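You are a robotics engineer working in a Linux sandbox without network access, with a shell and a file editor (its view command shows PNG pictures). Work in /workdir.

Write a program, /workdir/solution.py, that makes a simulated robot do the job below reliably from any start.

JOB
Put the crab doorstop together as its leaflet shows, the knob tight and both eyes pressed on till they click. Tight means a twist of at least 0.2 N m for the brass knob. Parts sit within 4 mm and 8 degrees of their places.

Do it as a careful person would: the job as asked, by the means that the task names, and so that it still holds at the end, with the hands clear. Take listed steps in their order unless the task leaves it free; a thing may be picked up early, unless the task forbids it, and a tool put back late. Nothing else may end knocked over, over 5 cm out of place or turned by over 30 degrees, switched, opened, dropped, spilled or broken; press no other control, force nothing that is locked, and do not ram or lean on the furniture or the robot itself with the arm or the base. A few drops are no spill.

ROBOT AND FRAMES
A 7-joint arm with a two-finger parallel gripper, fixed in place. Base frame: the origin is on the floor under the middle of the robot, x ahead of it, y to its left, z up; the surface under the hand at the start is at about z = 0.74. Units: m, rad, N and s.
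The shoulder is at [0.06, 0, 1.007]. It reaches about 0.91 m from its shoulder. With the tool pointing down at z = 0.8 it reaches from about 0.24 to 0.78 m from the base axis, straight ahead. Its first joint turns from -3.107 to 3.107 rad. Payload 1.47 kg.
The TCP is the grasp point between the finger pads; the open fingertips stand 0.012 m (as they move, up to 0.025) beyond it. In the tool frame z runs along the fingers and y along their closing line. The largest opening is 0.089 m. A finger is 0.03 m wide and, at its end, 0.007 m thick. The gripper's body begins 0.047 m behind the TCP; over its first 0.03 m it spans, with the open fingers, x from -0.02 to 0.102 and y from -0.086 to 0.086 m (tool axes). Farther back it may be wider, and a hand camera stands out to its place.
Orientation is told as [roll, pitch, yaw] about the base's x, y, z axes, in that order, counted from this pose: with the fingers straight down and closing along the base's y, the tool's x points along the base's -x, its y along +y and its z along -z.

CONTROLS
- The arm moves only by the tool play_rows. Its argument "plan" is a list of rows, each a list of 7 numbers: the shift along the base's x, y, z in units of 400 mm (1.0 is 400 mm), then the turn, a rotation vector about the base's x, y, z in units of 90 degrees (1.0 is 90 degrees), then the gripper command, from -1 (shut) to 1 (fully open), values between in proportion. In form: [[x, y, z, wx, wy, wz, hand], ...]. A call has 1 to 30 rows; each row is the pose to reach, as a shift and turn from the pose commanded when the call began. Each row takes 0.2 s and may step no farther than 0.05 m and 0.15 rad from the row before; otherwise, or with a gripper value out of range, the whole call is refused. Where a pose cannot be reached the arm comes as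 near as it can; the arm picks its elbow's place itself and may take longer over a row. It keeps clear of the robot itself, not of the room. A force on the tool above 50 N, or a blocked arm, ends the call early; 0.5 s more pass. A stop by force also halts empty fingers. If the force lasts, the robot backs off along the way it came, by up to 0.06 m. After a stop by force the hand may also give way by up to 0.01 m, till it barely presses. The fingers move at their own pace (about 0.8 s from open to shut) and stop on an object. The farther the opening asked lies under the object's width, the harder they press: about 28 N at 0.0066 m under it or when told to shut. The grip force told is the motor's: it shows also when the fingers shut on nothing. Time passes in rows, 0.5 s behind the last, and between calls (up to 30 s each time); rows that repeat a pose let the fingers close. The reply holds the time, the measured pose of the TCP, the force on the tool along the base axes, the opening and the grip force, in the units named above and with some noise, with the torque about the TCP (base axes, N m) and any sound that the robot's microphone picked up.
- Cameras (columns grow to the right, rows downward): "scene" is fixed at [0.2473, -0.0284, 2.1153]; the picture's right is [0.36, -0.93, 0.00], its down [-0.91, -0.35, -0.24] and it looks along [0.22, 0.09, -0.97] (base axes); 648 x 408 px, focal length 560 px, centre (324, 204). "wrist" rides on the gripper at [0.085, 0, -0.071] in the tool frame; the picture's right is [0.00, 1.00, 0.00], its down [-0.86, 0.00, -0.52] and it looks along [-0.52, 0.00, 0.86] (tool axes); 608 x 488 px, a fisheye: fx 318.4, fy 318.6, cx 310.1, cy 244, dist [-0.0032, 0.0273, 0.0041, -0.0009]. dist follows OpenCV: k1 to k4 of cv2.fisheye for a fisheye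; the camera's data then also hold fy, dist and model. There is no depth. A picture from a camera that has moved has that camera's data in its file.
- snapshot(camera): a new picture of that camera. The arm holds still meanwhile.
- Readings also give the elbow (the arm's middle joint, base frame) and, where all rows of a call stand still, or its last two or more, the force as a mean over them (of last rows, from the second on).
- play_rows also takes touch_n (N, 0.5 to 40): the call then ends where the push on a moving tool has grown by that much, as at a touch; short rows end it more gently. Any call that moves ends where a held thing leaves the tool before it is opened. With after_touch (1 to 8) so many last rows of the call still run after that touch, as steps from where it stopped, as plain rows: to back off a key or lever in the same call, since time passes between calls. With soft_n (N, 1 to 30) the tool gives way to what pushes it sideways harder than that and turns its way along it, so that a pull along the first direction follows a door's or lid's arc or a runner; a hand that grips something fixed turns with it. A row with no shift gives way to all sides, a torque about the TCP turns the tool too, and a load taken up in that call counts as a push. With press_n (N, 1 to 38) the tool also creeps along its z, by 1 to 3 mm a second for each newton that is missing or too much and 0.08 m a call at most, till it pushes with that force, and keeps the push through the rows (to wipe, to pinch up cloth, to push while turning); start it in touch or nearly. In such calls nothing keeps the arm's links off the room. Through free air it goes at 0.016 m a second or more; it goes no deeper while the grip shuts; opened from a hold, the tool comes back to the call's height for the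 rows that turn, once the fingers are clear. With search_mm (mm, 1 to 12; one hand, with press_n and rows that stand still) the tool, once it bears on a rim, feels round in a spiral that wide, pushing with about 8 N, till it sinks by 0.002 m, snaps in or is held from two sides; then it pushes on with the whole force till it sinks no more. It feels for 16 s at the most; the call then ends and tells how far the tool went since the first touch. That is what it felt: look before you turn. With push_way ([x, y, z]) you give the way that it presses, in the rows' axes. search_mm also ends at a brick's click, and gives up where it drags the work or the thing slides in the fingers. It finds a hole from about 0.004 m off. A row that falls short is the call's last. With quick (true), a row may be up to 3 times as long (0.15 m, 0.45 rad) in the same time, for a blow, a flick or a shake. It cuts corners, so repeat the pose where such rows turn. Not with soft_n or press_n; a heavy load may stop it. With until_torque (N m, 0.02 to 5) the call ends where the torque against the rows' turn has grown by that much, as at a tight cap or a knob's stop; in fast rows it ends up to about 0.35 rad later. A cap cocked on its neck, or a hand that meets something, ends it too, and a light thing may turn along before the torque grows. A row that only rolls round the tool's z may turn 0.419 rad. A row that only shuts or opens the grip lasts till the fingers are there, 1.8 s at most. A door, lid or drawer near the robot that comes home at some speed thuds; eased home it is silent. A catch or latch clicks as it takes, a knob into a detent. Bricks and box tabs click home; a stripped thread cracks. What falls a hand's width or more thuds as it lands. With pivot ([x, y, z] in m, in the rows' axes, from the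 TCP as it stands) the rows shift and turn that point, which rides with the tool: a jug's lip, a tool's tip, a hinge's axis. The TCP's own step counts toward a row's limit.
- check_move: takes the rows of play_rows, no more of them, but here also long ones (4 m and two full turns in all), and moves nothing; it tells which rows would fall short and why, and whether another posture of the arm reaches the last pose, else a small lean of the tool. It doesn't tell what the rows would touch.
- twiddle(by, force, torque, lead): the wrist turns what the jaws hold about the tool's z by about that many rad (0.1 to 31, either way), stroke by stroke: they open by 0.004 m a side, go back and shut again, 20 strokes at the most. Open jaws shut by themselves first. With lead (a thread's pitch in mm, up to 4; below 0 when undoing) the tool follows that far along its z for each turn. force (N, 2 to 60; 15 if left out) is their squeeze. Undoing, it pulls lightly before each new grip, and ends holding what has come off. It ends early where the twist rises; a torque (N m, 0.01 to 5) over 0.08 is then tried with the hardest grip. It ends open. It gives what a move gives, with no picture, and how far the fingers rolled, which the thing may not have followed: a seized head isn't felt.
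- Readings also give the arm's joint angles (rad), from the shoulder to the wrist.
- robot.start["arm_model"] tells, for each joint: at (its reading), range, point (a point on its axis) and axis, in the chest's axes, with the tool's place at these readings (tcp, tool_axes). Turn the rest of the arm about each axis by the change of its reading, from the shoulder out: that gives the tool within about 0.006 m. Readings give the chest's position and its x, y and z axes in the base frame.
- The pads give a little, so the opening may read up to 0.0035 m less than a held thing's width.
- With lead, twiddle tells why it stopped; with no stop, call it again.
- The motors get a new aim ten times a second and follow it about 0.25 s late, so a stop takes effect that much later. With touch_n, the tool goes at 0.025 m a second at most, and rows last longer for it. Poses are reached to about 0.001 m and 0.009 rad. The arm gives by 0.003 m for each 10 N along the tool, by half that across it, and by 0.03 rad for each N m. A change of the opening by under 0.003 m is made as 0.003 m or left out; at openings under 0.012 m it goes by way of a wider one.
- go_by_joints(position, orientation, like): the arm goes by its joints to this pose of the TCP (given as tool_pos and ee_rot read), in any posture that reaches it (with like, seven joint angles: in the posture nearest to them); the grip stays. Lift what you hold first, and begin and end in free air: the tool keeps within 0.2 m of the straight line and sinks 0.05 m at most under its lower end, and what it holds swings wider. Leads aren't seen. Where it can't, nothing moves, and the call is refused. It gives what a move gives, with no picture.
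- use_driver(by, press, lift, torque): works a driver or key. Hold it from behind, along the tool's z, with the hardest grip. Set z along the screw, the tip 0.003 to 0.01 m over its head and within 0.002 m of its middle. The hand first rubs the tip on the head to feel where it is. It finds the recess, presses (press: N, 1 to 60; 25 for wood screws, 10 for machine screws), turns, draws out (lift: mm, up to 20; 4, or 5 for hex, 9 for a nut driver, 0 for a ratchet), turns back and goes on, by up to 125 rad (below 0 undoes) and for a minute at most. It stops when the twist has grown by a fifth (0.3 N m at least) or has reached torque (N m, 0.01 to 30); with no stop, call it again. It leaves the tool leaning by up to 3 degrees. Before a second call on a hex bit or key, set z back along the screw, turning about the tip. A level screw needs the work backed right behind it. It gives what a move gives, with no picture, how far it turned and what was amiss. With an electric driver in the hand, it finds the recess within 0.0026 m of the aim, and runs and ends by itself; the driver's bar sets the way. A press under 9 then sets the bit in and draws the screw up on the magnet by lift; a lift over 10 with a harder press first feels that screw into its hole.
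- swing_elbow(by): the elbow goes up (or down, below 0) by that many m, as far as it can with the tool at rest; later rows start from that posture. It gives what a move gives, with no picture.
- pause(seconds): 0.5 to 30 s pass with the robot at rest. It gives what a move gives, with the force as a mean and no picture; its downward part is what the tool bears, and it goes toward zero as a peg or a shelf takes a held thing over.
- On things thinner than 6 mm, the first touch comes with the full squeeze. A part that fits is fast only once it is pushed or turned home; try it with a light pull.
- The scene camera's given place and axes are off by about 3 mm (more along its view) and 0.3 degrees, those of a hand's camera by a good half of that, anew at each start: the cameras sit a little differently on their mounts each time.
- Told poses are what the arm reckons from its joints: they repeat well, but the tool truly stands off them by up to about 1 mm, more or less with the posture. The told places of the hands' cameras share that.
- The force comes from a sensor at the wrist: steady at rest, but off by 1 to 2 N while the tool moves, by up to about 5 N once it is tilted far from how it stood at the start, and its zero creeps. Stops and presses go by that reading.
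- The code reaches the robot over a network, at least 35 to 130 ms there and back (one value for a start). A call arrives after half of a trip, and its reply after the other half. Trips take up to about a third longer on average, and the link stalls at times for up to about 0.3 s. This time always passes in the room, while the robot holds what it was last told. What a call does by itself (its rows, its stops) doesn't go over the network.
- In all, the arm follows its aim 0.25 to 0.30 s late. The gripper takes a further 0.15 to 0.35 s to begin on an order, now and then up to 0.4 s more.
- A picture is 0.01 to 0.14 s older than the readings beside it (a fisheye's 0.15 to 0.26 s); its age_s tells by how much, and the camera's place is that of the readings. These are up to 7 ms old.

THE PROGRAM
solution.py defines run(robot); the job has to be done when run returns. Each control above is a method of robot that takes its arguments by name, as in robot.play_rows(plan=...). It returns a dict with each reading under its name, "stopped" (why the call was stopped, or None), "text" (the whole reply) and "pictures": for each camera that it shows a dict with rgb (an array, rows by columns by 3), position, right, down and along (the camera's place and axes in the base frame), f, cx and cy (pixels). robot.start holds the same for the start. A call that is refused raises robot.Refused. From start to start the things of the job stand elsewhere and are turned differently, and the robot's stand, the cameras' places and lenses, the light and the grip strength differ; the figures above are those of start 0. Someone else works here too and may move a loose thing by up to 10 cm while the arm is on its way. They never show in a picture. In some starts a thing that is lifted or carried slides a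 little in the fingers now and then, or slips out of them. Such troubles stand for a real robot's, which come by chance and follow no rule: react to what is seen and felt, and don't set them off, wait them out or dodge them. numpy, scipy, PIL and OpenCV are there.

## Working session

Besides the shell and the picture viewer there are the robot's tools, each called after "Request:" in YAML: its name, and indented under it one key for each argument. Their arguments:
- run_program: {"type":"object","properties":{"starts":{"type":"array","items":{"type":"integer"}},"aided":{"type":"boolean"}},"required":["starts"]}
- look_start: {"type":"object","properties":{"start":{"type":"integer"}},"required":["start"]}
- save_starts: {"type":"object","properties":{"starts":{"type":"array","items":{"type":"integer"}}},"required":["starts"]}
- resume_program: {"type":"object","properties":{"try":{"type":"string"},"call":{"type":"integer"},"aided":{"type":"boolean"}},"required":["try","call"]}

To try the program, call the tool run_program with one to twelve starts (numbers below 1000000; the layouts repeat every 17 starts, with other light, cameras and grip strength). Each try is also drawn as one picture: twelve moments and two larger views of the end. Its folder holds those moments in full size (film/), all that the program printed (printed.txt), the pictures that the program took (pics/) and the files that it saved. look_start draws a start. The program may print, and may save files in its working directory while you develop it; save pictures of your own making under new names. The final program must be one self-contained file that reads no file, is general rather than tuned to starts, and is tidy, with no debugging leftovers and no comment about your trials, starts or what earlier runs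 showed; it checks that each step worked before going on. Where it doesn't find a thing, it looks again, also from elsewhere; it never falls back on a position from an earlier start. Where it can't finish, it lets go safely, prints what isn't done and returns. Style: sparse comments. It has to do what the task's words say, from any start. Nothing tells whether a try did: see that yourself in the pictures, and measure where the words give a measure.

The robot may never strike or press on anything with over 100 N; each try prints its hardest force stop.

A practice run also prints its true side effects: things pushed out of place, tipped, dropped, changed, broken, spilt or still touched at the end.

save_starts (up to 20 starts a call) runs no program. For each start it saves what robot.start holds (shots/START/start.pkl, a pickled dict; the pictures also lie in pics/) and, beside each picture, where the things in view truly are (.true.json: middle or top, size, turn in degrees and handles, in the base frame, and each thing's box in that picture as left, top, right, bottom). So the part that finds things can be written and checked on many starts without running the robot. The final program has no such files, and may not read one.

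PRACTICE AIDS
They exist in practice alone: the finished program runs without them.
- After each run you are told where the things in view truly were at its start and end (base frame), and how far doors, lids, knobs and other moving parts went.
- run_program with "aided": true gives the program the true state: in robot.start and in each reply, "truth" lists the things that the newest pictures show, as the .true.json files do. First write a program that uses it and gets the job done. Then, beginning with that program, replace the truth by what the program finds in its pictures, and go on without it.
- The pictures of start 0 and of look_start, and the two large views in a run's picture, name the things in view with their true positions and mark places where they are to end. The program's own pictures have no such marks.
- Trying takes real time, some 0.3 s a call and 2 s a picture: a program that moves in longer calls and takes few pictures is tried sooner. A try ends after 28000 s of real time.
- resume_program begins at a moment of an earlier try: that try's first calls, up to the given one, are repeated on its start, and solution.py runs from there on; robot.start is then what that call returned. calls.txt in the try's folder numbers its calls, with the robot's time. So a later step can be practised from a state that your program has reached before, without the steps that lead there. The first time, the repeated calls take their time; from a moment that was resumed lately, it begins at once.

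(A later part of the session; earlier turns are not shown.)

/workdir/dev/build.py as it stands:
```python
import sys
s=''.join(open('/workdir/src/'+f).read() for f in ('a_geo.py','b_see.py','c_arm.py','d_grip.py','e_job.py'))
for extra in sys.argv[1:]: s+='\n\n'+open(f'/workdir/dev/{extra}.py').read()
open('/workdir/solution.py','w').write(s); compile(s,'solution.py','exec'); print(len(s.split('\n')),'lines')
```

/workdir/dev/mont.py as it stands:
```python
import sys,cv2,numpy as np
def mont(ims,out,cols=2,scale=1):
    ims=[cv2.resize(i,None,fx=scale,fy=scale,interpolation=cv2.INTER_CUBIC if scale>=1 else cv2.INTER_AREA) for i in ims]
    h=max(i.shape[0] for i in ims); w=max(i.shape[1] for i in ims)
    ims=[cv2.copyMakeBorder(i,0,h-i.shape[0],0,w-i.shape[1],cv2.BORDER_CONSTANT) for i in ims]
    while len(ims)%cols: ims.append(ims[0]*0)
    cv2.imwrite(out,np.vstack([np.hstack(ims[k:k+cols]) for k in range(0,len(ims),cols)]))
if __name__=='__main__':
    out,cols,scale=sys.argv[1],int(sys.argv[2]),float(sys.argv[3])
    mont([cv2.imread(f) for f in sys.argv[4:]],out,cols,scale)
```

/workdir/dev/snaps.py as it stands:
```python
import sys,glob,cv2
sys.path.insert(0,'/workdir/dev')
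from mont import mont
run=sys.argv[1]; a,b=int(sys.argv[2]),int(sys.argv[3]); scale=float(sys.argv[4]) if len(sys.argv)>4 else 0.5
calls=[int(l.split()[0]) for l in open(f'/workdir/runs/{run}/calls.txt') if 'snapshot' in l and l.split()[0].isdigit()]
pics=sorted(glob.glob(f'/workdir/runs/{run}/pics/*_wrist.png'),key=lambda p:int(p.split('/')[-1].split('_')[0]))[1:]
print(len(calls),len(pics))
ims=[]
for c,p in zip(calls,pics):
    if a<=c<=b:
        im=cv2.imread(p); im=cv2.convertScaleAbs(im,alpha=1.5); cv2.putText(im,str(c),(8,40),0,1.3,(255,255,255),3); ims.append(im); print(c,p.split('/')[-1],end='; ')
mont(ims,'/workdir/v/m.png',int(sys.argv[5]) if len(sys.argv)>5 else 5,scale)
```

```bash
cd /workdir && grep -n "drag tool\|SLIDE\|slide_crab\|TROUBLE" runs/052_start209/trace.txt | cut -c1-210; grep -o "^\[[ 0-9]*\] *found.*" runs/052_start209/trace.txt | sed -E 's/leaflet[^ ]* //' | cut -c1-170
```

```text
15:[ 24    43]   TROUBLE the carapace is not where it was
199:[326   682]   TROUBLE the arm stopped: stopped in row 4: the held thing left the tool; the commanded pose is now the measured one
271:[459   902] slide_crab 
275:[468   915]  drag tool [ 719.9    38.9    80.5  -172.95   46.13   -2.17] aim [719.15  38.85  83.12] F [5.2, 0.3, -4.5] [0.04, -0.08, -0.06] gap 30.8
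276:[469   917]  drag tool [ 712.     49.6    80.8  -173.42   46.91   -2.93] aim [709.15  58.85  83.12] F [9.6, -7.9, -6.4] [-0.22, -0.14, -0.01] gap 30.0
277:[470   918]  drag tool [ 708.9    55.6    80.7  -173.41   47.29   -2.71] aim [707.05  68.15  83.12] F [3.5, -10.9, -3.3] [-0.06, -0.19, -0.11] gap 30.0
278:[471   919]  drag tool [ 708.9    55.7    80.7  -173.41   47.29   -2.71] aim [708.05  71.45  83.12] F [0.3, -14.5, -2.5] [-0.01, -0.19, 0.05] gap 30.4
279:[472   919]  drag tool [709.    55.8   80.6  173.56 -47.62   2.42] aim [709.05  74.65  83.12] F [-2.0, -17.6, -1.7] [-0.05, -0.12, 0.1] gap 30.4
280:[473   920]  drag tool [ 708.9    55.7    80.7  -173.54   46.95   -2.23] aim [709.    55.8   80.12] F [0.5, -0.1, -0.8] [-0.32, 0.05, -0.27] gap 30.0
283:[478   937] SLIDE asked [-10.  20.] went [-9.32 15.73] turn 6.1
284:[478   937] slide_crab 
288:[487   950]  drag tool [ 709.6    54.9    80.8  -179.43   -9.85   -2.95] aim [710.12  54.13  83.52] F [0.6, 2.3, -6.1] [0.06, -0.08, -0.05] gap 30.4
289:[488   953]  drag tool [ 717.9     4.3    80.7  -178.9   -10.37   -2.62] aim [720.12  -5.87  83.52] F [-3.5, 10.5, -4.1] [0.08, 0.0, -0.09] gap 30.4
290:[489   954]  drag tool [ 720.6    -7.8    80.9  -178.91  -10.19   -2.62] aim [721.82 -15.27  83.52] F [-1.0, 8.5, -5.5] [0.15, 0.1, -0.02] gap 30.4
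291:[490   955]  drag tool [ 720.6    -7.8    80.9  -178.91  -10.19   -2.62] aim [720.82 -12.57  83.52] F [1.5, 6.1, -6.5] [0.26, -0.06, 0.0] gap 30.4
292:[491   956]  drag tool [ 720.5    -7.7    80.9  -178.84  -10.19   -2.88] aim [719.82  -9.87  83.52] F [4.2, 3.0, -7.0] [0.08, 0.08, 0.15] gap 30.4
293:[492   957]  drag tool [ 720.5    -7.7    80.9  -178.95  -10.19   -2.9 ] aim [720.5   -7.7   80.52] F [-0.5, 0.8, -1.4] [0.16, 0.14, 0.13] gap 30.4
296:[497   973] SLIDE asked [ 10. -60.] went [  9.98 -62.41] turn -3.6
297:[497   973] slide_crab 
301:[506   984]  drag tool [ 718.9    -7.5    80.8  -179.57   -5.63   -2.23] aim [719.74  -8.17  83.38] F [-1.6, 1.5, -6.2] [0.13, -0.04, -0.03] gap 30.4
302:[507   986]  drag tool [719.4   18.1   80.3  179.67   4.72   2.08] aim [719.74  31.83  83.38] F [-1.4, -12.6, -7.6] [-0.02, 0.08, 0.07] gap 30.4
303:[508   988]  drag tool [719.2   30.4   80.5  179.57   4.36   1.99] aim [719.24  46.23  83.38] F [-1.7, -14.4, -6.7] [-0.04, 0.01, 0.08] gap 30.4
304:[509   989]  drag tool [719.3   38.8   80.6  179.67   4.81   2.08] aim [718.94  48.33  83.38] F [-0.8, -7.7, -7.1] [-0.26, 0.15, 0.04] gap 30.4
305:[510   990]  drag tool [719.2   38.7   80.7  179.72   5.17   2.17] aim [718.54  42.03  83.38] F [2.8, -1.9, -9.1] [-0.16, 0.01, -0.01] gap 30.4
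306:[511   990]  drag tool [719.2   38.7   80.7  179.83   5.36   2.16] aim [719.2   38.7   80.38] F [-1.9, 0.0, -1.4] [-0.23, 0.03, -0.06] gap 30.4
309:[516  1006] SLIDE asked [ 0. 40.] went [ 0.33 46.07] turn -0.6
310:[516  1006] slide_crab 
314:[525  1017]  drag tool [ 719.9    38.5    80.3  -179.75   -5.45   -2.15] aim [720.01  38.    83.33] F [4.6, 2.8, -6.7] [-0.02, -0.16, 0.09] gap 30.4
315:[526  1019]  drag tool [ 719.8    38.4    80.3  -179.55   -6.08   -2.05] aim [720.01  28.    83.33] F [4.2, 11.9, -6.0] [-0.14, 0.03, -0.04] gap 30.4
316:[527  1020]  drag tool [ 719.     30.2    80.5  -179.32   -6.25   -1.85] aim [720.11  18.1   83.33] F [1.1, 12.6, -5.3] [-0.13, 0.02, -0.07] gap 30.4
317:[528  1020]  drag tool [ 719.1    30.1    80.5  -179.27   -6.43   -1.67] aim [721.01  16.4   83.33] F [-1.0, 14.7, -4.5] [-0.09, 0.01, -0.03] gap 30.0
318:[529  1021]  drag tool [ 719.1    30.1    80.4  -179.26   -6.61   -1.67] aim [721.81  14.8   83.33] F [-2.4, 15.6, -4.0] [-0.04, 0.06, -0.07] gap 30.0
319:[530  1022]  drag tool [ 719.1    30.2    80.5  -179.44   -5.98   -2.04] aim [719.1   30.1   80.33] F [0.4, 1.2, -1.7] [0.19, 0.09, 0.2] gap 30.4
322:[535  1038] SLIDE asked [  0. -10.] went [-1.   -8.27] turn -0.1
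[ 21    33]   found belly[719.6,38.7,-0.0,0.0,0.0,-90.1] board[595.7,-226.5,0.0,0.0,0.0,145.1] board[590.0,245.0,0.0,-0.0,-0.0,-150.9] leg[595.9,-226.9,22.0,0.0,-0.0,144.
[ 47    81]   found belly[718.7,38.6,0.2,0.0,-0.0,-90.2] board[595.7,-226.5,0.0,0.0,0.0,145.1] board[590.0,245.0,0.0,-0.0,-0.0,-150.9] leg[595.9,-226.9,22.0,0.0,-0.0,144.
[269   432]   found belly[719.3,38.6,0.2,-0.0,-0.0,-90.0] board[595.7,-226.5,0.0,0.0,0.0,145.1] board[590.0,245.0,0.0,-0.0,-0.0,-150.9] knob[748.0,-152.0,0.0,0.0,0.0,0.2]
[348   717]   found belly[719.9,38.5,-1.0,0.1,-0.1,-90.0] board[595.7,-226.5,0.0,0.0,0.0,145.1] board[590.0,245.0,0.0,-0.0,-0.0,-150.9] eye[712.1,-285.5,-0.0,-0.0,-0.0,-0
[402   813]   found belly[719.9,38.5,-0.8,0.1,-0.1,-90.4] board[595.7,-226.5,0.0,0.0,0.0,145.1] board[590.0,245.0,0.0,-0.0,-0.0,-150.9] eye[723.3,-157.9,5.9,81.1,-26.1,-2
[459   902]   found belly[719.9,38.7,-0.9,0.1,-0.1,-90.1] board[595.7,-226.5,0.0,0.0,0.0,145.1] board[590.0,245.0,0.0,-0.0,-0.0,-150.9]
[544  1049]  found belly[719.8,29.6,-0.8,0.1,-0.1,-88.4] board[595.7,-226.5,0.0,0.0,0.0,145.1] board[590.0,245.0,0.0,-0.0,-0.0,-150.9]
```

```bash
cd /workdir && python dev/snaps.py 052_start209 515 630 0.5 5 >/dev/null
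```

```text
(no output)
```

View /workdir/v/m.png

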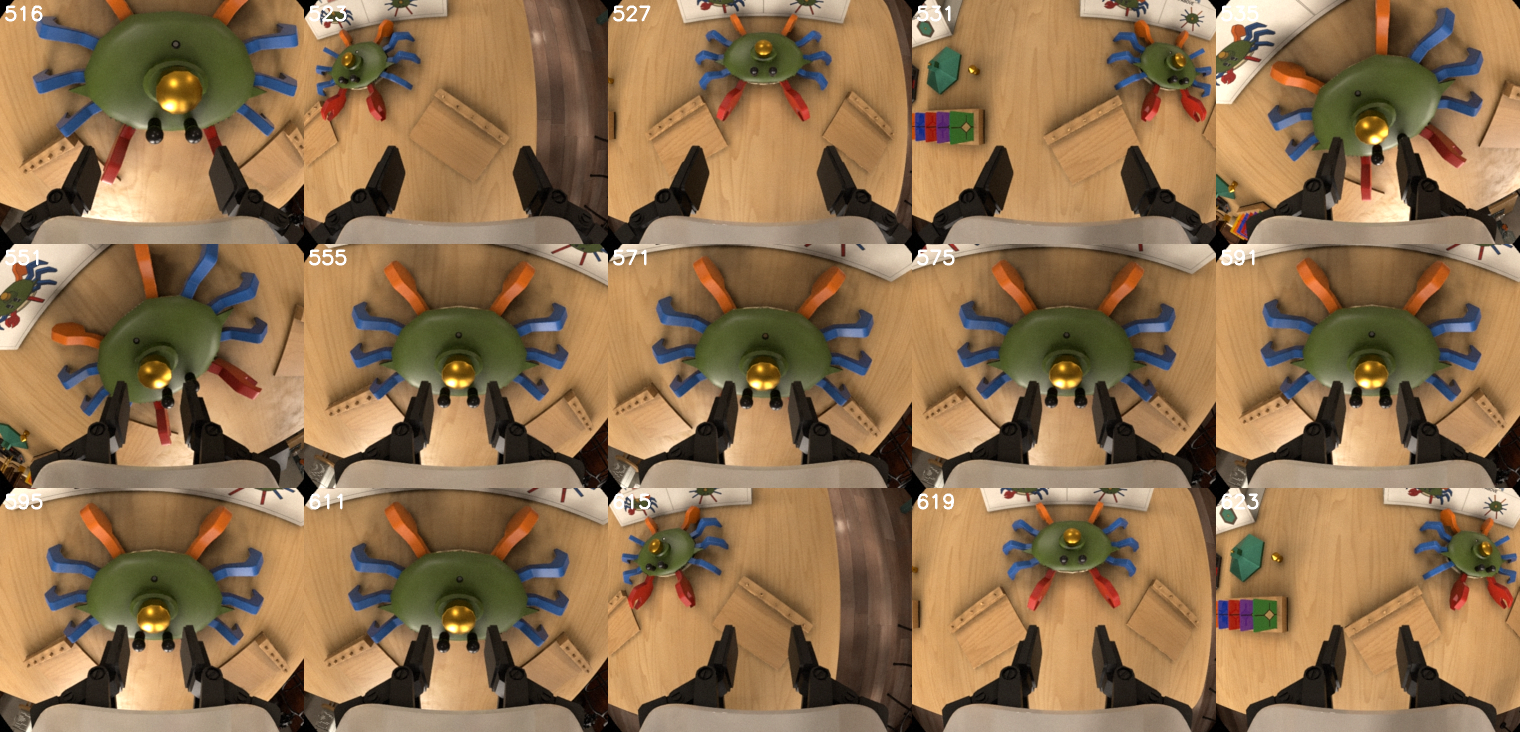

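```bash
cd /workdir && python dev/build.py && cp solution.py dev/solution_053.py && diff dev/solution_047.py solution.py; md5sum solution.py; awk 'length>120' solution.py | wc -l; python -m pyflakes solution.py 2>&1 | head; ls runs | grep -E 'start(32[4-9]|33[0-9]|340)$'
```

```text
1870 lines
983,985c983,992
<     def relax(self):
<         """Takes a sideways load off the arm."""
<         self.move(pose(*(self.tool - self.aim)[:2, 3]) @ self.aim)
---
>     def drag(self, shift, pull):
>         """Drags what is gripped, leading by as much as the arm gives under the load, then takes the load off."""
>         goal = self.tool[:2, 3] + shift
>         self.move(raised(self.aim, pull))
>         for _ in range(4):
>             short, lead = goal - self.tool[:2, 3], (self.aim - self.tool)[:2, 3]
>             if norm(short) < 1.5 or norm(lead) > 20:
>                 break
>             self.move(pose(*short) @ self.aim, 4)
>         self.move(pose(*(self.tool - self.aim)[:2, 3], -pull) @ self.aim)
1647,1650c1654
<         start, pull = self.arm.aim, 3 * (handle.kind == 'knob')
<         end = pose(*np.multiply(shift, 1 + 3.5 / norm(shift))) @ start
<         self.arm.follow(between(raised(start, pull), raised(end, pull), 4) + [end])
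<         self.arm.relax()
---
>         self.arm.drag(shift, pull=3 * (handle.kind == 'knob'))
6a9eee1b850e095213b0e6dc4a630133  solution.py
0
python3.13: No module named pyflakes
```

Request:
run_program:
  starts: [324,325,326,327,328,329,330,331,332,333,334,335]

```text
start 324: the program ran to its end; ended at 749 s after 425 calls; force stops 0; side effects: none; picture: runs/053_start324/film.png
truly, at the start (base frame, m): walking leg middle [0.461, 0.309, 0.775], turned -151.0 degrees; swimming paddle middle [0.479, 0.279, 0.769], turned -151.0 degrees; walking leg middle [0.495, 0.248, 0.775], turned -151.0 degrees; pincer middle [0.504, 0.213, 0.778], turned -151.0 degrees; walking leg middle [0.529, 0.187, 0.775], turned -151.0 degrees; walking leg middle [0.541, -0.156, 0.775], turned 176.0 degrees; pincer middle [0.529, -0.19, 0.778], turned 176.0 degrees; walking leg middle [0.536, -0.226, 0.775], turned 176.0 degrees; walking leg middle [0.534, -0.26, 0.775], turned 176.0 degrees; swimming paddle middle [0.533, -0.295, 0.769], turned 176.0 degrees; carapace middle [0.744, 0.349, 0.752], turned -102.0 degrees; brass knob middle [0.777, -0.082, 0.751], turned -106.0 degrees; crab eye middle [0.806, -0.251, 0.752], turned -83.0 degrees; crab eye middle [0.7, -0.309, 0.752], turned -87.0 degrees; peg board middle [0.526, -0.225, 0.755], turned -94.0 degrees
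truly, at the end (base frame, m): walking leg middle [0.734, 0.118, 0.769], turned 65.0 degrees; swimming paddle middle [0.765, 0.08, 0.763], turned 33.0 degrees; walking leg middle [0.693, 0.131, 0.769], turned 91.0 degrees; pincer middle [0.611, 0.077, 0.772], turned 155.0 degrees; walking leg middle [0.652, 0.117, 0.769], turned 118.0 degrees; walking leg middle [0.661, -0.071, 0.769], turned -112.0 degrees; pincer middle [0.616, -0.036, 0.772], turned -149.0 degrees; walking leg middle [0.703, -0.081, 0.769], turned -85.0 degrees; walking leg middle [0.744, -0.064, 0.769], turned -59.0 degrees; swimming paddle middle [0.77, -0.023, 0.763], turned -27.0 degrees; carapace middle [0.696, 0.025, 0.782], turned -87.0 degrees; brass knob middle [0.696, 0.025, 0.806], turned -123.0 degrees; crab eye middle [0.653, 0.04, 0.796], turned -79.0 degrees; crab eye middle [0.654, 0.006, 0.796], turned -84.0 degrees; peg board middle [0.486, 0.243, 0.755], turned -61.0 degrees; green pane middle [0.575, 0.49, 0.795], turned 0.0 degrees
The crab doorstop is together.

start 325: the program ran to its end; ended at 689 s after 381 calls; force stops 0; side effects: none; picture: runs/053_start325/film.png
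truly, at the start (base frame, m): walking leg middle [0.614, 0.416, 0.775], turned 172.0 degrees; swimming paddle middle [0.611, 0.382, 0.769], turned 172.0 degrees; walking leg middle [0.605, 0.347, 0.775], turned 172.0 degrees; pincer middle [0.591, 0.314, 0.778], turned 172.0 degrees; walking leg middle [0.595, 0.278, 0.775], turned 172.0 degrees; walking leg middle [0.476, -0.032, 0.775], turned -173.0 degrees; pincer middle [0.471, -0.068, 0.778], turned -173.0 degrees; walking leg middle [0.484, -0.102, 0.775], turned -173.0 degrees; walking leg middle [0.488, -0.137, 0.775], turned -173.0 degrees; swimming paddle middle [0.494, -0.171, 0.769], turned -173.0 degrees; carapace middle [0.764, 0.33, 0.752], turned -92.0 degrees; brass knob middle [0.683, -0.228, 0.751], turned -78.0 degrees; crab eye middle [0.825, -0.282, 0.752], turned -118.0 degrees; crab eye middle [0.61, -0.272, 0.752], turned -55.0 degrees; peg board middle [0.474, -0.103, 0.755], turned -83.0 degrees; crab belly middle [0.72, 0.04, 0.775], turned -90.0 degrees
truly, at the end (base frame, m): walking leg middle [0.763, 0.13, 0.769], turned 62.0 degrees; swimming paddle middle [0.792, 0.091, 0.763], turned 30.0 degrees; walking leg middle [0.722, 0.145, 0.769], turned 88.0 degrees; pincer middle [0.638, 0.096, 0.772], turned 152.0 degrees; walking leg middle [0.681, 0.133, 0.769], turned 115.0 degrees; walking leg middle [0.681, -0.054, 0.769], turned -115.0 degrees; pincer middle [0.638, -0.017, 0.772], turned -152.0 degrees; walking leg middle [0.763, -0.052, 0.769], turned -63.0 degrees; walking leg middle [0.722, -0.066, 0.769], turned -88.0 degrees; swimming paddle middle [0.792, -0.011, 0.763], turned -30.0 degrees; carapace middle [0.72, 0.04, 0.782], turned -90.0 degrees; brass knob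 middle [0.72, 0.04, 0.806], turned -98.0 degrees; crab eye middle [0.677, 0.057, 0.796], turned -96.0 degrees; crab eye middle [0.677, 0.023, 0.796], turned -55.0 degrees; peg board middle [0.594, 0.349, 0.755], turned -98.0 degrees; green pane middle [0.575, 0.49, 0.795], turned 0.0 degrees
The crab doorstop is together.

start 326: the program ran to its end; ended at 825 s after 460 calls; force stops 0; side effects: none; picture: runs/053_start326/film.png
truly, at the start (base frame, m): walking leg middle [0.524, 0.253, 0.775], turned -156.0 degrees; swimming paddle middle [0.539, 0.222, 0.769], turned -156.0 degrees; walking leg middle [0.552, 0.189, 0.775], turned -156.0 degrees; pincer middle [0.557, 0.153, 0.778], turned -156.0 degrees; walking leg middle [0.58, 0.125, 0.775], turned -156.0 degrees; walking leg middle [0.65, -0.119, 0.775], turned 158.0 degrees; pincer middle [0.628, -0.148, 0.778], turned 158.0 degrees; walking leg middle [0.624, -0.184, 0.775], turned 158.0 degrees; walking leg middle [0.61, -0.216, 0.775], turned 158.0 degrees; swimming paddle middle [0.598, -0.249, 0.769], turned 158.0 degrees; carapace middle [0.731, 0.314, 0.752], turned -91.0 degrees; brass knob middle [0.757, -0.197, 0.751], turned -88.0 degrees; crab eye middle [0.764, -0.143, 0.752], turned -121.0 degrees; crab eye middle [0.811, -0.274, 0.752], turned -75.0 degrees; peg board middle [0.542, 0.185, 0.755], turned -66.0 degrees
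truly, at the end (base frame, m): walking leg middle [0.75, 0.134, 0.769], turned 61.0 degrees; swimming paddle middle [0.777, -0.009, 0.763], turned -31.0 degrees; walking leg middle [0.709, 0.149, 0.769], turned 87.0 degrees; pincer middle [0.623, 0.099, 0.772], turned 154.0 degrees; walking leg middle [0.668, 0.138, 0.769], turned 114.0 degrees; walking leg middle [0.666, -0.05, 0.769], turned -115.0 degrees; pincer middle [0.623, -0.012, 0.772], turned -152.0 degrees; walking leg middle [0.707, -0.062, 0.769], turned -88.0 degrees; walking leg middle [0.748, -0.048, 0.769], turned -62.0 degrees; swimming paddle middle [0.778, 0.095, 0.763], turned 30.0 degrees; carapace middle [0.706, 0.044, 0.782], turned -90.0 degrees; brass knob middle [0.706, 0.044, 0.806], turned -138.0 degrees; crab eye middle [0.663, 0.027, 0.796], turned -61.0 degrees; crab eye middle [0.663, 0.061, 0.796], turned -75.0 degrees; peg board middle [0.542, 0.185, 0.755], turned -66.0 degrees; green pane middle [0.575, 0.49, 0.795], turned 0.0 degrees
The crab doorstop is together.

start 327: the program ran to its end; ended at 852 s after 495 calls; force stops 0; side effects: none; picture: runs/053_start327/film.png
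truly, at the start (base frame, m): walking leg middle [0.526, 0.24, 0.775], turned 154.0 degrees; swimming paddle middle [0.512, 0.208, 0.769], turned 154.0 degrees; walking leg middle [0.495, 0.177, 0.775], turned 154.0 degrees; pincer middle [0.471, 0.15, 0.778], turned 154.0 degrees; walking leg middle [0.464, 0.114, 0.775], turned 154.0 degrees; walking leg middle [0.488, -0.13, 0.775], turned -168.0 degrees; pincer middle [0.486, -0.166, 0.778], turned -168.0 degrees; walking leg middle [0.503, -0.199, 0.775], turned -168.0 degrees; walking leg middle [0.51, -0.233, 0.775], turned -168.0 degrees; swimming paddle middle [0.519, -0.267, 0.769], turned -168.0 degrees; carapace middle [0.672, 0.26, 0.752], turned -91.0 degrees; brass knob middle [0.652, -0.147, 0.751], turned -53.0 degrees; crab eye middle [0.798, -0.262, 0.752], turned -83.0 degrees; crab eye middle [0.71, -0.325, 0.752], turned -108.0 degrees; peg board middle [0.486, 0.182, 0.755], turned -116.0 degrees
truly, at the end (base frame, m): walking leg middle [0.692, 0.132, 0.769], turned 89.0 degrees; swimming paddle middle [0.762, 0.079, 0.763], turned 32.0 degrees; walking leg middle [0.65, 0.119, 0.769], turned 116.0 degrees; pincer middle [0.608, 0.081, 0.772], turned 154.0 degrees; walking leg middle [0.733, 0.118, 0.769], turned 64.0 degrees; walking leg middle [0.655, -0.069, 0.769], turned -114.0 degrees; pincer middle [0.611, -0.032, 0.772], turned -151.0 degrees; walking leg middle [0.697, -0.079, 0.769], turned -87.0 degrees; walking leg middle [0.737, -0.064, 0.769], turned -61.0 degrees; swimming paddle middle [0.765, -0.024, 0.763], turned -29.0 degrees; carapace middle [0.693, 0.026, 0.782], turned -88.0 degrees; brass knob middle [0.692, 0.026, 0.806], turned 138.0 degrees; crab eye middle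 [0.65, 0.041, 0.796], turned -81.0 degrees; crab eye middle [0.651, 0.007, 0.796], turned -105.0 degrees; peg board middle [0.486, 0.181, 0.755], turned -116.0 degrees; green pane middle [0.575, 0.49, 0.795], turned 0.0 degrees
The crab doorstop is together.

start 328: the program ran to its end; ended at 770 s after 433 calls; force stops 0; side effects: none; picture: runs/053_start328/film.png
truly, at the start (base frame, m): walking leg middle [0.522, 0.289, 0.775], turned -151.0 degrees; swimming paddle middle [0.541, 0.259, 0.769], turned -151.0 degrees; walking leg middle [0.556, 0.228, 0.775], turned -151.0 degrees; pincer middle [0.565, 0.192, 0.778], turned -151.0 degrees; walking leg middle [0.591, 0.166, 0.775], turned -151.0 degrees; walking leg middle [0.605, -0.146, 0.775], turned 145.0 degrees; pincer middle [0.577, -0.17, 0.778], turned 145.0 degrees; walking leg middle [0.565, -0.204, 0.775], turned 145.0 degrees; walking leg middle [0.545, -0.232, 0.775], turned 145.0 degrees; swimming paddle middle [0.526, -0.262, 0.769], turned 145.0 degrees; carapace middle [0.741, 0.245, 0.752], turned -95.0 degrees; brass knob middle [0.795, -0.095, 0.751], turned -84.0 degrees; crab eye middle [0.699, -0.168, 0.752], turned -53.0 degrees; crab eye middle [0.713, -0.285, 0.752], turned -114.0 degrees; peg board middle [0.556, -0.198, 0.755], turned -125.0 degrees; crab belly middle [0.72, 0.04, 0.775], turned -90.0 degrees
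truly, at the end (base frame, m): walking leg middle [0.763, 0.131, 0.769], turned 62.0 degrees; swimming paddle middle [0.792, -0.012, 0.763], turned -30.0 degrees; walking leg middle [0.723, 0.145, 0.769], turned 88.0 degrees; pincer middle [0.638, 0.096, 0.772], turned 152.0 degrees; walking leg middle [0.681, 0.134, 0.769], turned 115.0 degrees; walking leg middle [0.681, -0.054, 0.769], turned -115.0 degrees; pincer middle [0.638, -0.017, 0.772], turned -152.0 degrees; walking leg middle [0.723, -0.066, 0.769], turned -88.0 degrees; walking leg middle [0.763, -0.051, 0.769], turned -62.0 degrees; swimming paddle middle [0.792, 0.091, 0.763], turned 30.0 degrees; carapace middle [0.721, 0.04, 0.782], turned -90.0 degrees; brass knob middle [0.72, 0.04, 0.806], turned -110.0 degrees; crab eye middle [0.679, 0.022, 0.796], turned -53.0 degrees; crab eye middle [0.679, 0.056, 0.796], turned -113.0 degrees; peg board middle [0.547, 0.222, 0.755], turned -61.0 degrees; green pane middle [0.575, 0.49, 0.795], turned 0.0 degrees
The crab doorstop is together.

start 329: the program ran to its end; ended at 737 s after 392 calls; force stops 0; side effects: none; picture: runs/053_start329/film.png
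truly, at the start (base frame, m): walking leg middle [0.603, 0.314, 0.775], turned 159.0 degrees; swimming paddle middle [0.591, 0.281, 0.769], turned 159.0 degrees; walking leg middle [0.577, 0.248, 0.775], turned 159.0 degrees; pincer middle [0.556, 0.219, 0.778], turned 159.0 degrees; walking leg middle [0.552, 0.183, 0.775], turned 159.0 degrees; walking leg middle [0.611, -0.179, 0.775], turned 179.0 degrees; pincer middle [0.6, -0.214, 0.778], turned 179.0 degrees; walking leg middle [0.609, -0.249, 0.775], turned 179.0 degrees; walking leg middle [0.608, -0.284, 0.775], turned 179.0 degrees; swimming paddle middle [0.609, -0.319, 0.769], turned 179.0 degrees; carapace middle [0.742, 0.349, 0.752], turned -92.0 degrees; brass knob middle [0.707, -0.172, 0.751], turned -85.0 degrees; crab eye middle [0.683, -0.124, 0.752], turned -102.0 degrees; crab eye middle [0.71, -0.29, 0.752], turned -72.0 degrees; peg board middle [0.598, -0.249, 0.755], turned -91.0 degrees
truly, at the end (base frame, m): walking leg middle [0.763, 0.131, 0.769], turned 62.0 degrees; swimming paddle middle [0.792, -0.012, 0.763], turned -31.0 degrees; walking leg middle [0.723, 0.145, 0.769], turned 88.0 degrees; pincer middle [0.638, 0.096, 0.772], turned 152.0 degrees; walking leg middle [0.681, 0.134, 0.769], turned 115.0 degrees; walking leg middle [0.681, -0.054, 0.769], turned -115.0 degrees; pincer middle [0.638, -0.016, 0.772], turned -152.0 degrees; walking leg middle [0.722, -0.066, 0.769], turned -88.0 degrees; walking leg middle [0.763, -0.051, 0.769], turned -62.0 degrees; swimming paddle middle [0.792, 0.091, 0.763], turned 30.0 degrees; carapace middle [0.72, 0.04, 0.782], turned -90.0 degrees; brass knob middle [0.72, 0.04, 0.806], turned -106.0 degrees; crab eye middle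 [0.678, 0.023, 0.796], turned -104.0 degrees; crab eye middle [0.678, 0.057, 0.796], turned -72.0 degrees; peg board middle [0.568, 0.252, 0.755], turned -111.0 degrees; green pane middle [0.575, 0.49, 0.795], turned 0.0 degrees
The crab doorstop is together.

start 330: the program ran to its end; ended at 761 s after 416 calls; force stops 0; side effects: none; picture: runs/053_start330/film.png
truly, at the start (base frame, m): walking leg middle [0.536, 0.26, 0.775], turned 144.0 degrees; swimming paddle middle [0.517, 0.23, 0.769], turned 144.0 degrees; walking leg middle [0.495, 0.203, 0.775], turned 144.0 degrees; pincer middle [0.467, 0.18, 0.778], turned 144.0 degrees; walking leg middle [0.454, 0.146, 0.775], turned 144.0 degrees; walking leg middle [0.575, -0.132, 0.775], turned 154.0 degrees; pincer middle [0.551, -0.159, 0.778], turned 154.0 degrees; walking leg middle [0.545, -0.195, 0.775], turned 154.0 degrees; walking leg middle [0.53, -0.226, 0.775], turned 154.0 degrees; swimming paddle middle [0.516, -0.258, 0.769], turned 154.0 degrees; carapace middle [0.772, 0.285, 0.752], turned -92.0 degrees; brass knob middle [0.782, -0.201, 0.751], turned -53.0 degrees; crab eye middle [0.817, -0.278, 0.752], turned -119.0 degrees; crab eye middle [0.655, -0.228, 0.752], turned -97.0 degrees; peg board middle [0.535, -0.19, 0.755], turned -116.0 degrees
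truly, at the end (base frame, m): walking leg middle [0.681, 0.134, 0.769], turned 115.0 degrees; swimming paddle middle [0.792, -0.012, 0.763], turned -30.0 degrees; walking leg middle [0.723, 0.145, 0.769], turned 88.0 degrees; pincer middle [0.638, 0.097, 0.772], turned 152.0 degrees; walking leg middle [0.764, 0.131, 0.769], turned 62.0 degrees; walking leg middle [0.681, -0.054, 0.769], turned -115.0 degrees; pincer middle [0.638, -0.017, 0.772], turned -152.0 degrees; walking leg middle [0.723, -0.066, 0.769], turned -88.0 degrees; walking leg middle [0.764, -0.051, 0.769], turned -62.0 degrees; swimming paddle middle [0.792, 0.091, 0.763], turned 30.0 degrees; carapace middle [0.721, 0.04, 0.782], turned -90.0 degrees; brass knob middle [0.72, 0.04, 0.806], turned -84.0 degrees; crab eye middle [0.678, 0.057, 0.796], turned -119.0 degrees; crab eye middle [0.678, 0.023, 0.796], turned -95.0 degrees; peg board middle [0.486, 0.209, 0.755], turned -126.0 degrees; green pane middle [0.575, 0.49, 0.795], turned 0.0 degrees
The crab doorstop is together.

start 331: the program ran to its end; ended at 771 s after 425 calls; force stops 0; side effects: none; picture: runs/053_start331/film.png
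truly, at the start (base frame, m): walking leg middle [0.594, 0.403, 0.775], turned -176.0 degrees; swimming paddle middle [0.598, 0.368, 0.769], turned -176.0 degrees; walking leg middle [0.598, 0.333, 0.775], turned -176.0 degrees; pincer middle [0.591, 0.298, 0.778], turned -176.0 degrees; walking leg middle [0.603, 0.263, 0.775], turned -176.0 degrees; walking leg middle [0.601, -0.1, 0.775], turned -168.0 degrees; pincer middle [0.599, -0.136, 0.778], turned -168.0 degrees; walking leg middle [0.616, -0.168, 0.775], turned -168.0 degrees; walking leg middle [0.623, -0.203, 0.775], turned -168.0 degrees; swimming paddle middle [0.631, -0.237, 0.769], turned -168.0 degrees; carapace middle [0.754, 0.282, 0.752], turned -99.0 degrees; brass knob middle [0.787, -0.17, 0.751], turned -63.0 degrees; crab eye middle [0.714, -0.215, 0.752], turned -87.0 degrees; crab eye middle [0.716, -0.273, 0.752], turned -103.0 degrees; peg board middle [0.605, -0.171, 0.755], turned -78.0 degrees; crab belly middle [0.72, 0.04, 0.775], turned -90.0 degrees
truly, at the end (base frame, m): walking leg middle [0.777, 0.116, 0.769], turned 62.0 degrees; swimming paddle middle [0.806, 0.076, 0.763], turned 30.0 degrees; walking leg middle [0.737, 0.131, 0.769], turned 88.0 degrees; pincer middle [0.652, 0.083, 0.772], turned 152.0 degrees; walking leg middle [0.696, 0.12, 0.769], turned 114.0 degrees; walking leg middle [0.694, -0.068, 0.769], turned -116.0 degrees; pincer middle [0.651, -0.031, 0.772], turned -152.0 degrees; walking leg middle [0.735, -0.08, 0.769], turned -89.0 degrees; walking leg middle [0.776, -0.067, 0.769], turned -63.0 degrees; swimming paddle middle [0.805, -0.027, 0.763], turned -31.0 degrees; carapace middle [0.734, 0.026, 0.782], turned -91.0 degrees; brass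 knob middle [0.734, 0.025, 0.806], turned -93.0 degrees; crab eye middle [0.691, 0.009, 0.796], turned -88.0 degrees; crab eye middle [0.691, 0.043, 0.796], turned -104.0 degrees; peg board middle [0.588, 0.333, 0.755], turned -86.0 degrees; green pane middle [0.575, 0.49, 0.795], turned 0.0 degrees
The crab doorstop is together.

start 332: the program ran to its end; ended at 769 s after 415 calls; force stops 0; side effects: none; picture: runs/053_start332/film.png
truly, at the start (base frame, m): walking leg middle [0.494, 0.248, 0.775], turned -150.0 degrees; swimming paddle middle [0.513, 0.218, 0.769], turned -150.0 degrees; walking leg middle [0.529, 0.187, 0.775], turned -150.0 degrees; pincer middle [0.538, 0.152, 0.778], turned -150.0 degrees; walking leg middle [0.563, 0.127, 0.775], turned -150.0 degrees; walking leg middle [0.495, -0.067, 0.775], turned -159.0 degrees; pincer middle [0.499, -0.103, 0.778], turned -159.0 degrees; walking leg middle [0.52, -0.133, 0.775], turned -159.0 degrees; walking leg middle [0.533, -0.165, 0.775], turned -159.0 degrees; swimming paddle middle [0.547, -0.197, 0.769], turned -159.0 degrees; carapace middle [0.719, 0.276, 0.752], turned -107.0 degrees; brass knob middle [0.753, -0.136, 0.751], turned -78.0 degrees; crab eye middle [0.793, -0.199, 0.752], turned -66.0 degrees; crab eye middle [0.676, -0.321, 0.752], turned -104.0 degrees; peg board middle [0.511, -0.136, 0.755], turned -69.0 degrees
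truly, at the end (base frame, m): walking leg middle [0.753, 0.128, 0.769], turned 62.0 degrees; swimming paddle middle [0.782, 0.088, 0.763], turned 30.0 degrees; walking leg middle [0.712, 0.142, 0.769], turned 89.0 degrees; pincer middle [0.628, 0.092, 0.772], turned 153.0 degrees; walking leg middle [0.67, 0.13, 0.769], turned 115.0 degrees; walking leg middle [0.671, -0.058, 0.769], turned -115.0 degrees; pincer middle [0.628, -0.021, 0.772], turned -152.0 degrees; walking leg middle [0.713, -0.069, 0.769], turned -88.0 degrees; walking leg middle [0.754, -0.055, 0.769], turned -62.0 degrees; swimming paddle middle [0.782, -0.015, 0.763], turned -30.0 degrees; carapace middle [0.711, 0.036, 0.782], turned -90.0 degrees; brass knob middle [0.71, 0.036, 0.806], turned -102.0 degrees; crab eye middle [0.669, 0.053, 0.796], turned -67.0 degrees; crab eye middle [0.669, 0.019, 0.796], turned -103.0 degrees; peg board middle [0.52, 0.182, 0.755], turned -60.0 degrees; green pane middle [0.575, 0.49, 0.795], turned 0.0 degrees
The crab doorstop is together.

start 333: the program ran to its end; ended at 732 s after 405 calls; force stops 0; side effects: none; picture: runs/053_start333/film.png
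truly, at the start (base frame, m): walking leg middle [0.538, 0.272, 0.775], turned 173.0 degrees; swimming paddle middle [0.535, 0.237, 0.769], turned 173.0 degrees; walking leg middle [0.529, 0.202, 0.775], turned 173.0 degrees; pincer middle [0.515, 0.169, 0.778], turned 173.0 degrees; walking leg middle [0.52, 0.133, 0.775], turned 173.0 degrees; walking leg middle [0.585, -0.126, 0.775], turned 177.0 degrees; pincer middle [0.574, -0.161, 0.778], turned 177.0 degrees; walking leg middle [0.582, -0.196, 0.775], turned 177.0 degrees; walking leg middle [0.58, -0.231, 0.775], turned 177.0 degrees; swimming paddle middle [0.579, -0.266, 0.769], turned 177.0 degrees; carapace middle [0.68, 0.289, 0.752], turned -94.0 degrees; brass knob middle [0.696, -0.156, 0.751], turned -77.0 degrees; crab eye middle [0.794, -0.225, 0.752], turned -62.0 degrees; crab eye middle [0.708, -0.263, 0.752], turned -107.0 degrees; peg board middle [0.571, -0.196, 0.755], turned -93.0 degrees; crab belly middle [0.72, 0.04, 0.775], turned -90.0 degrees
truly, at the end (base frame, m): walking leg middle [0.753, 0.131, 0.769], turned 62.0 degrees; swimming paddle middle [0.782, 0.092, 0.763], turned 30.0 degrees; walking leg middle [0.713, 0.145, 0.769], turned 88.0 degrees; pincer middle [0.628, 0.096, 0.772], turned 152.0 degrees; walking leg middle [0.671, 0.134, 0.769], turned 115.0 degrees; walking leg middle [0.672, -0.054, 0.769], turned -115.0 degrees; pincer middle [0.628, -0.017, 0.772], turned -152.0 degrees; walking leg middle [0.713, -0.066, 0.769], turned -88.0 degrees; walking leg middle [0.755, -0.051, 0.769], turned -62.0 degrees; swimming paddle middle [0.783, -0.011, 0.763], turned -29.0 degrees; carapace middle [0.712, 0.04, 0.782], turned -90.0 degrees; brass knob middle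 [0.711, 0.04, 0.806], turned -101.0 degrees; crab eye middle [0.669, 0.057, 0.796], turned -63.0 degrees; crab eye middle [0.669, 0.023, 0.796], turned -105.0 degrees; peg board middle [0.518, 0.204, 0.755], turned -97.0 degrees; green pane middle [0.575, 0.49, 0.795], turned 0.0 degrees
The crab doorstop is together.

start 334: the program ran to its end; ended at 852 s after 497 calls; force stops 0; side effects: none; picture: runs/053_start334/film.png
truly, at the start (base frame, m): walking leg middle [0.473, 0.267, 0.775], turned -155.0 degrees; swimming paddle middle [0.489, 0.236, 0.769], turned -155.0 degrees; walking leg middle [0.503, 0.204, 0.775], turned -155.0 degrees; pincer middle [0.509, 0.168, 0.778], turned -155.0 degrees; walking leg middle [0.532, 0.14, 0.775], turned -155.0 degrees; walking leg middle [0.538, -0.066, 0.775], turned 158.0 degrees; pincer middle [0.516, -0.095, 0.778], turned 158.0 degrees; walking leg middle [0.512, -0.131, 0.775], turned 158.0 degrees; walking leg middle [0.498, -0.163, 0.775], turned 158.0 degrees; swimming paddle middle [0.486, -0.196, 0.769], turned 158.0 degrees; carapace middle [0.764, 0.343, 0.752], turned -89.0 degrees; brass knob middle [0.696, -0.085, 0.751], turned -102.0 degrees; crab eye middle [0.655, -0.292, 0.752], turned -85.0 degrees; crab eye middle [0.708, -0.183, 0.752], turned -80.0 degrees; peg board middle [0.502, -0.127, 0.755], turned -112.0 degrees; crab belly middle [0.72, 0.04, 0.775], turned -90.0 degrees
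truly, at the end (base frame, m): walking leg middle [0.747, 0.123, 0.769], turned 63.0 degrees; swimming paddle middle [0.776, 0.084, 0.763], turned 31.0 degrees; walking leg middle [0.706, 0.137, 0.769], turned 89.0 degrees; pincer middle [0.622, 0.086, 0.772], turned 153.0 degrees; walking leg middle [0.664, 0.124, 0.769], turned 116.0 degrees; walking leg middle [0.668, -0.064, 0.769], turned -114.0 degrees; pincer middle [0.624, -0.027, 0.772], turned -151.0 degrees; walking leg middle [0.71, -0.075, 0.769], turned -87.0 degrees; walking leg middle [0.75, -0.059, 0.769], turned -61.0 degrees; swimming paddle middle [0.778, -0.019, 0.763], turned -29.0 degrees; carapace middle [0.706, 0.031, 0.782], turned -89.0 degrees; brass knob middle [0.705, 0.031, 0.806], turned -130.0 degrees; crab eye middle [0.663, 0.047, 0.796], turned -84.0 degrees; crab eye middle [0.664, 0.013, 0.796], turned -76.0 degrees; peg board middle [0.493, 0.199, 0.755], turned -65.0 degrees; green pane middle [0.575, 0.49, 0.795], turned 0.0 degrees
The crab doorstop is together.

start 335: the program ran to its end; ended at 747 s after 398 calls; force stops 0; side effects: none; picture: runs/053_start335/film.png
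truly, at the start (base frame, m): walking leg middle [0.487, 0.319, 0.775], turned 176.0 degrees; swimming paddle middle [0.486, 0.284, 0.769], turned 176.0 degrees; walking leg middle [0.482, 0.249, 0.775], turned 176.0 degrees; pincer middle [0.47, 0.215, 0.778], turned 176.0 degrees; walking leg middle [0.477, 0.179, 0.775], turned 176.0 degrees; walking leg middle [0.618, -0.151, 0.775], turned -175.0 degrees; pincer middle [0.611, -0.187, 0.778], turned -175.0 degrees; walking leg middle [0.623, -0.221, 0.775], turned -175.0 degrees; walking leg middle [0.626, -0.256, 0.775], turned -175.0 degrees; swimming paddle middle [0.631, -0.29, 0.769], turned -175.0 degrees; carapace middle [0.639, 0.28, 0.752], turned -92.0 degrees; brass knob middle [0.725, -0.199, 0.751], turned -86.0 degrees; crab eye middle [0.762, -0.27, 0.752], turned -67.0 degrees; crab eye middle [0.72, -0.308, 0.752], turned -60.0 degrees; peg board middle [0.613, -0.222, 0.755], turned -85.0 degrees
truly, at the end (base frame, m): walking leg middle [0.763, 0.131, 0.769], turned 62.0 degrees; swimming paddle middle [0.792, 0.091, 0.763], turned 30.0 degrees; walking leg middle [0.723, 0.145, 0.769], turned 88.0 degrees; pincer middle [0.638, 0.097, 0.772], turned 152.0 degrees; walking leg middle [0.681, 0.134, 0.769], turned 115.0 degrees; walking leg middle [0.681, -0.054, 0.769], turned -115.0 degrees; pincer middle [0.638, -0.017, 0.772], turned -152.0 degrees; walking leg middle [0.722, -0.066, 0.769], turned -88.0 degrees; walking leg middle [0.763, -0.051, 0.769], turned -62.0 degrees; swimming paddle middle [0.792, -0.012, 0.763], turned -30.0 degrees; carapace middle [0.721, 0.04, 0.782], turned -90.0 degrees; brass knob middle [0.72, 0.04, 0.806], turned -109.0 degrees; crab eye middle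 [0.679, 0.057, 0.796], turned -68.0 degrees; crab eye middle [0.678, 0.023, 0.796], turned -61.0 degrees; peg board middle [0.471, 0.25, 0.755], turned -94.0 degrees; green pane middle [0.575, 0.49, 0.795], turned 0.0 degrees
The crab doorstop is together.
```

```bash
cd /workdir && md5sum solution.py dev/solution_053.py runs/053_start335/solution.py && python - <<'E'
import glob,sys,cv2
sys.path.insert(0,'dev')
from mont import mont
ims=[]
for d in sorted(glob.glob('runs/053_start*')):
    L=[l.split() for l in open(d+'/calls.txt') if l.split() and l.split()[0].isdigit()]
    names=[l[3] for l in L]
    w=[int(L[i][0]) for i in range(len(L)-1) if names[i]=='pause' and names[i+1]!='snapshot']
    tw=[int(L[i][0]) for i in range(len(L)) if names[i]=='twiddle']
    print(d[-3:],len(L),L[-1][1],'withdraws',w,'twiddle',tw,'snapshots',names.count('snapshot'))
    pics=sorted(glob.glob(d+'/pics/*_wrist.png'),key=lambda p:int(p.split('/')[-1].split('_')[0]))
    im=cv2.convertScaleAbs(cv2.imread(pics[-4]),alpha=1.3); cv2.putText(im,d[-3:],(8,40),0,1.3,(255,255,255),3); ims.append(im)
mont(ims,'/workdir/v/ends.png',4,0.6)
E
```

```text
6a9eee1b850e095213b0e6dc4a630133  solution.py
6a9eee1b850e095213b0e6dc4a630133  dev/solution_053.py
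6a9eee1b850e095213b0e6dc4a630133  runs/053_start335/solution.py
324 425 749.1 withdraws [2, 284, 411] twiddle [344, 345, 346] snapshots 58
325 381 689.4 withdraws [2, 246, 367] twiddle [302, 303, 304] snapshots 54
326 460 824.5 withdraws [2, 297, 446] twiddle [376, 377, 378] snapshots 60
327 495 852.0 withdraws [2, 59, 318, 367, 481] twiddle [414, 415, 416] snapshots 70
328 433 769.6 withdraws [2, 288, 419] twiddle [351, 352, 353] snapshots 58
329 392 736.6 withdraws [2, 250, 378] twiddle [309, 310, 311] snapshots 54
330 416 760.6 withdraws [2, 254, 402] twiddle [334, 335, 336] snapshots 56
331 425 770.8 withdraws [2, 268, 411] twiddle [348, 349, 350] snapshots 58
332 415 768.6 withdraws [2, 270, 401] twiddle [332, 333, 334] snapshots 56
333 405 732.1 withdraws [2, 267, 391] twiddle [327, 328, 329] snapshots 56
334 497 852.3 withdraws [2, 77, 359, 483] twiddle [415, 416, 417] snapshots 67
335 398 747.1 withdraws [2, 254, 384] twiddle [314, 315, 316] snapshots 54
```

View /workdir/v/ends.png

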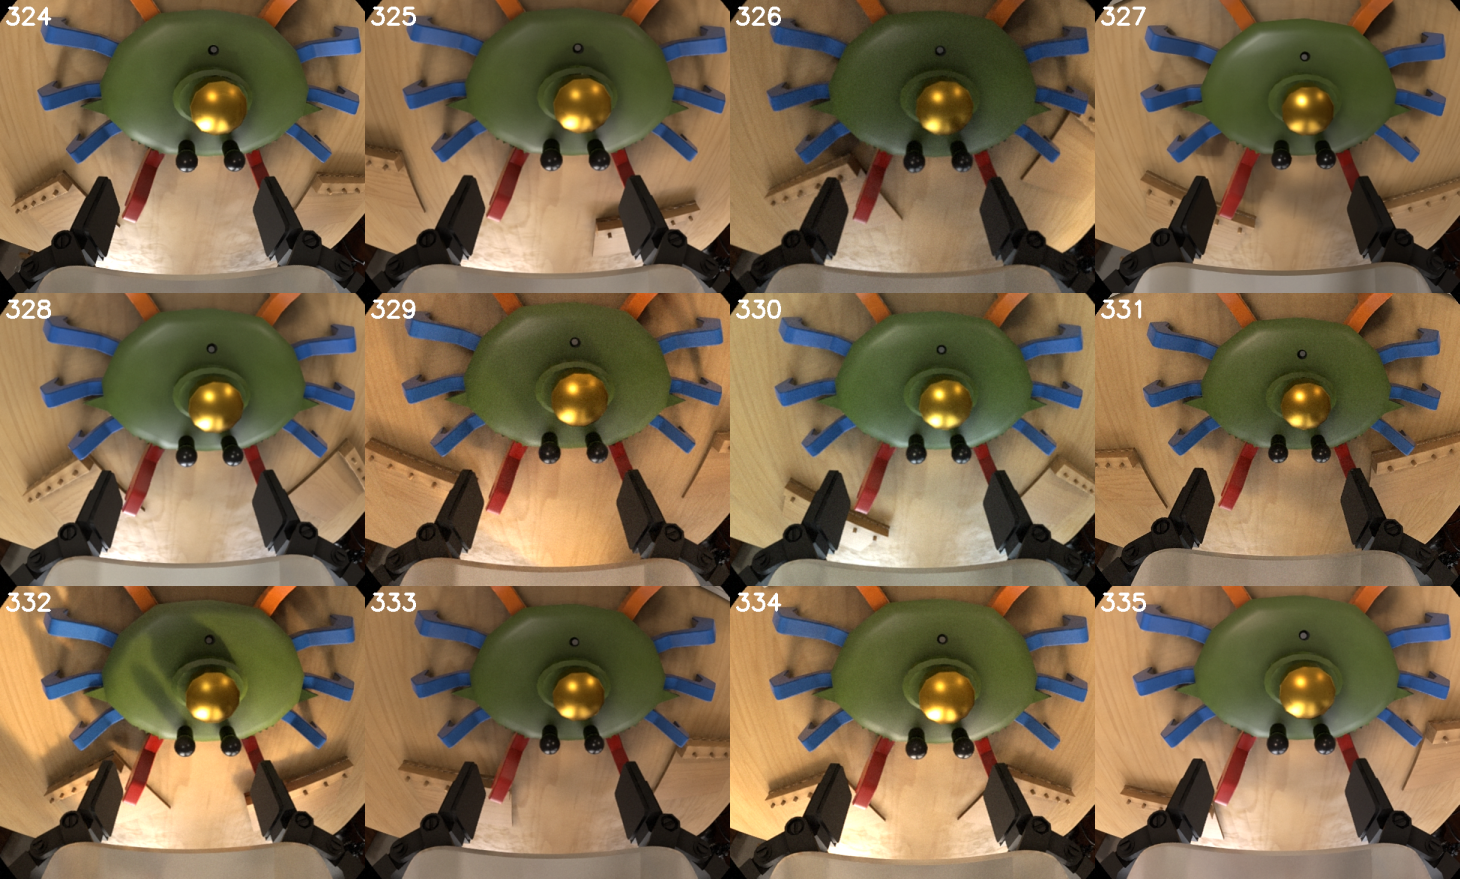

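```bash
cd /workdir && python dev/snaps.py 053_start327 25 110 0.42 6 >/dev/null && cp v/m.png v/a.png; python dev/snaps.py 053_start327 345 420 0.42 6 >/dev/null && cp v/m.png v/b.png; python dev/snaps.py 053_start334 25 140 0.42 6 >/dev/null && cp v/m.png v/c.png; sed -n 46,62p runs/053_start327/calls.txt | tr '\n' ';'; echo; sed -n 352,370p runs/053_start327/calls.txt | tr '\n' ';'; echo; sed -n 62,80p runs/053_start334/calls.txt | tr '\n' ';'
```

```text
46 67.0 s snapshot;47 67.7 s check_move;48 71.4 s play_rows;49 72.7 s pause;50 72.8 s snapshot;51 74.0 s play_rows;52 75.0 s play_rows;53 76.0 s play_rows;54 78.5 s play_rows;55 80.7 s play_rows;56 82.1 s play_rows;57 82.2 s check_move;58 84.1 s play_rows;59 85.2 s pause;60 86.8 s play_rows;61 88.6 s play_rows;62 90.1 s play_rows;
352 488.8 s play_rows;353 489.9 s play_rows;354 493.8 s play_rows;355 496.8 s play_rows;356 499.8 s play_rows;357 502.9 s play_rows;358 506.9 s play_rows;359 508.4 s play_rows;360 509.6 s play_rows;361 510.9 s pause;362 511.0 s snapshot;363 511.6 s check_move;364 515.2 s play_rows;365 516.6 s pause;366 516.6 s snapshot;367 517.8 s pause;368 522.0 s play_rows;369 523.9 s play_rows;370 523.9 s check_move;
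62 87.0 s play_rows;63 88.4 s pause;64 88.5 s snapshot;65 89.7 s check_move;66 91.7 s play_rows;67 93.1 s pause;68 93.2 s snapshot;69 94.4 s play_rows;70 95.4 s play_rows;71 96.4 s play_rows;72 99.2 s play_rows;73 100.8 s play_rows;74 102.3 s play_rows;75 102.3 s check_move;76 104.0 s play_rows;77 105.1 s pause;78 106.7 s play_rows;79 108.5 s play_rows;80 110.5 s play_rows;
```

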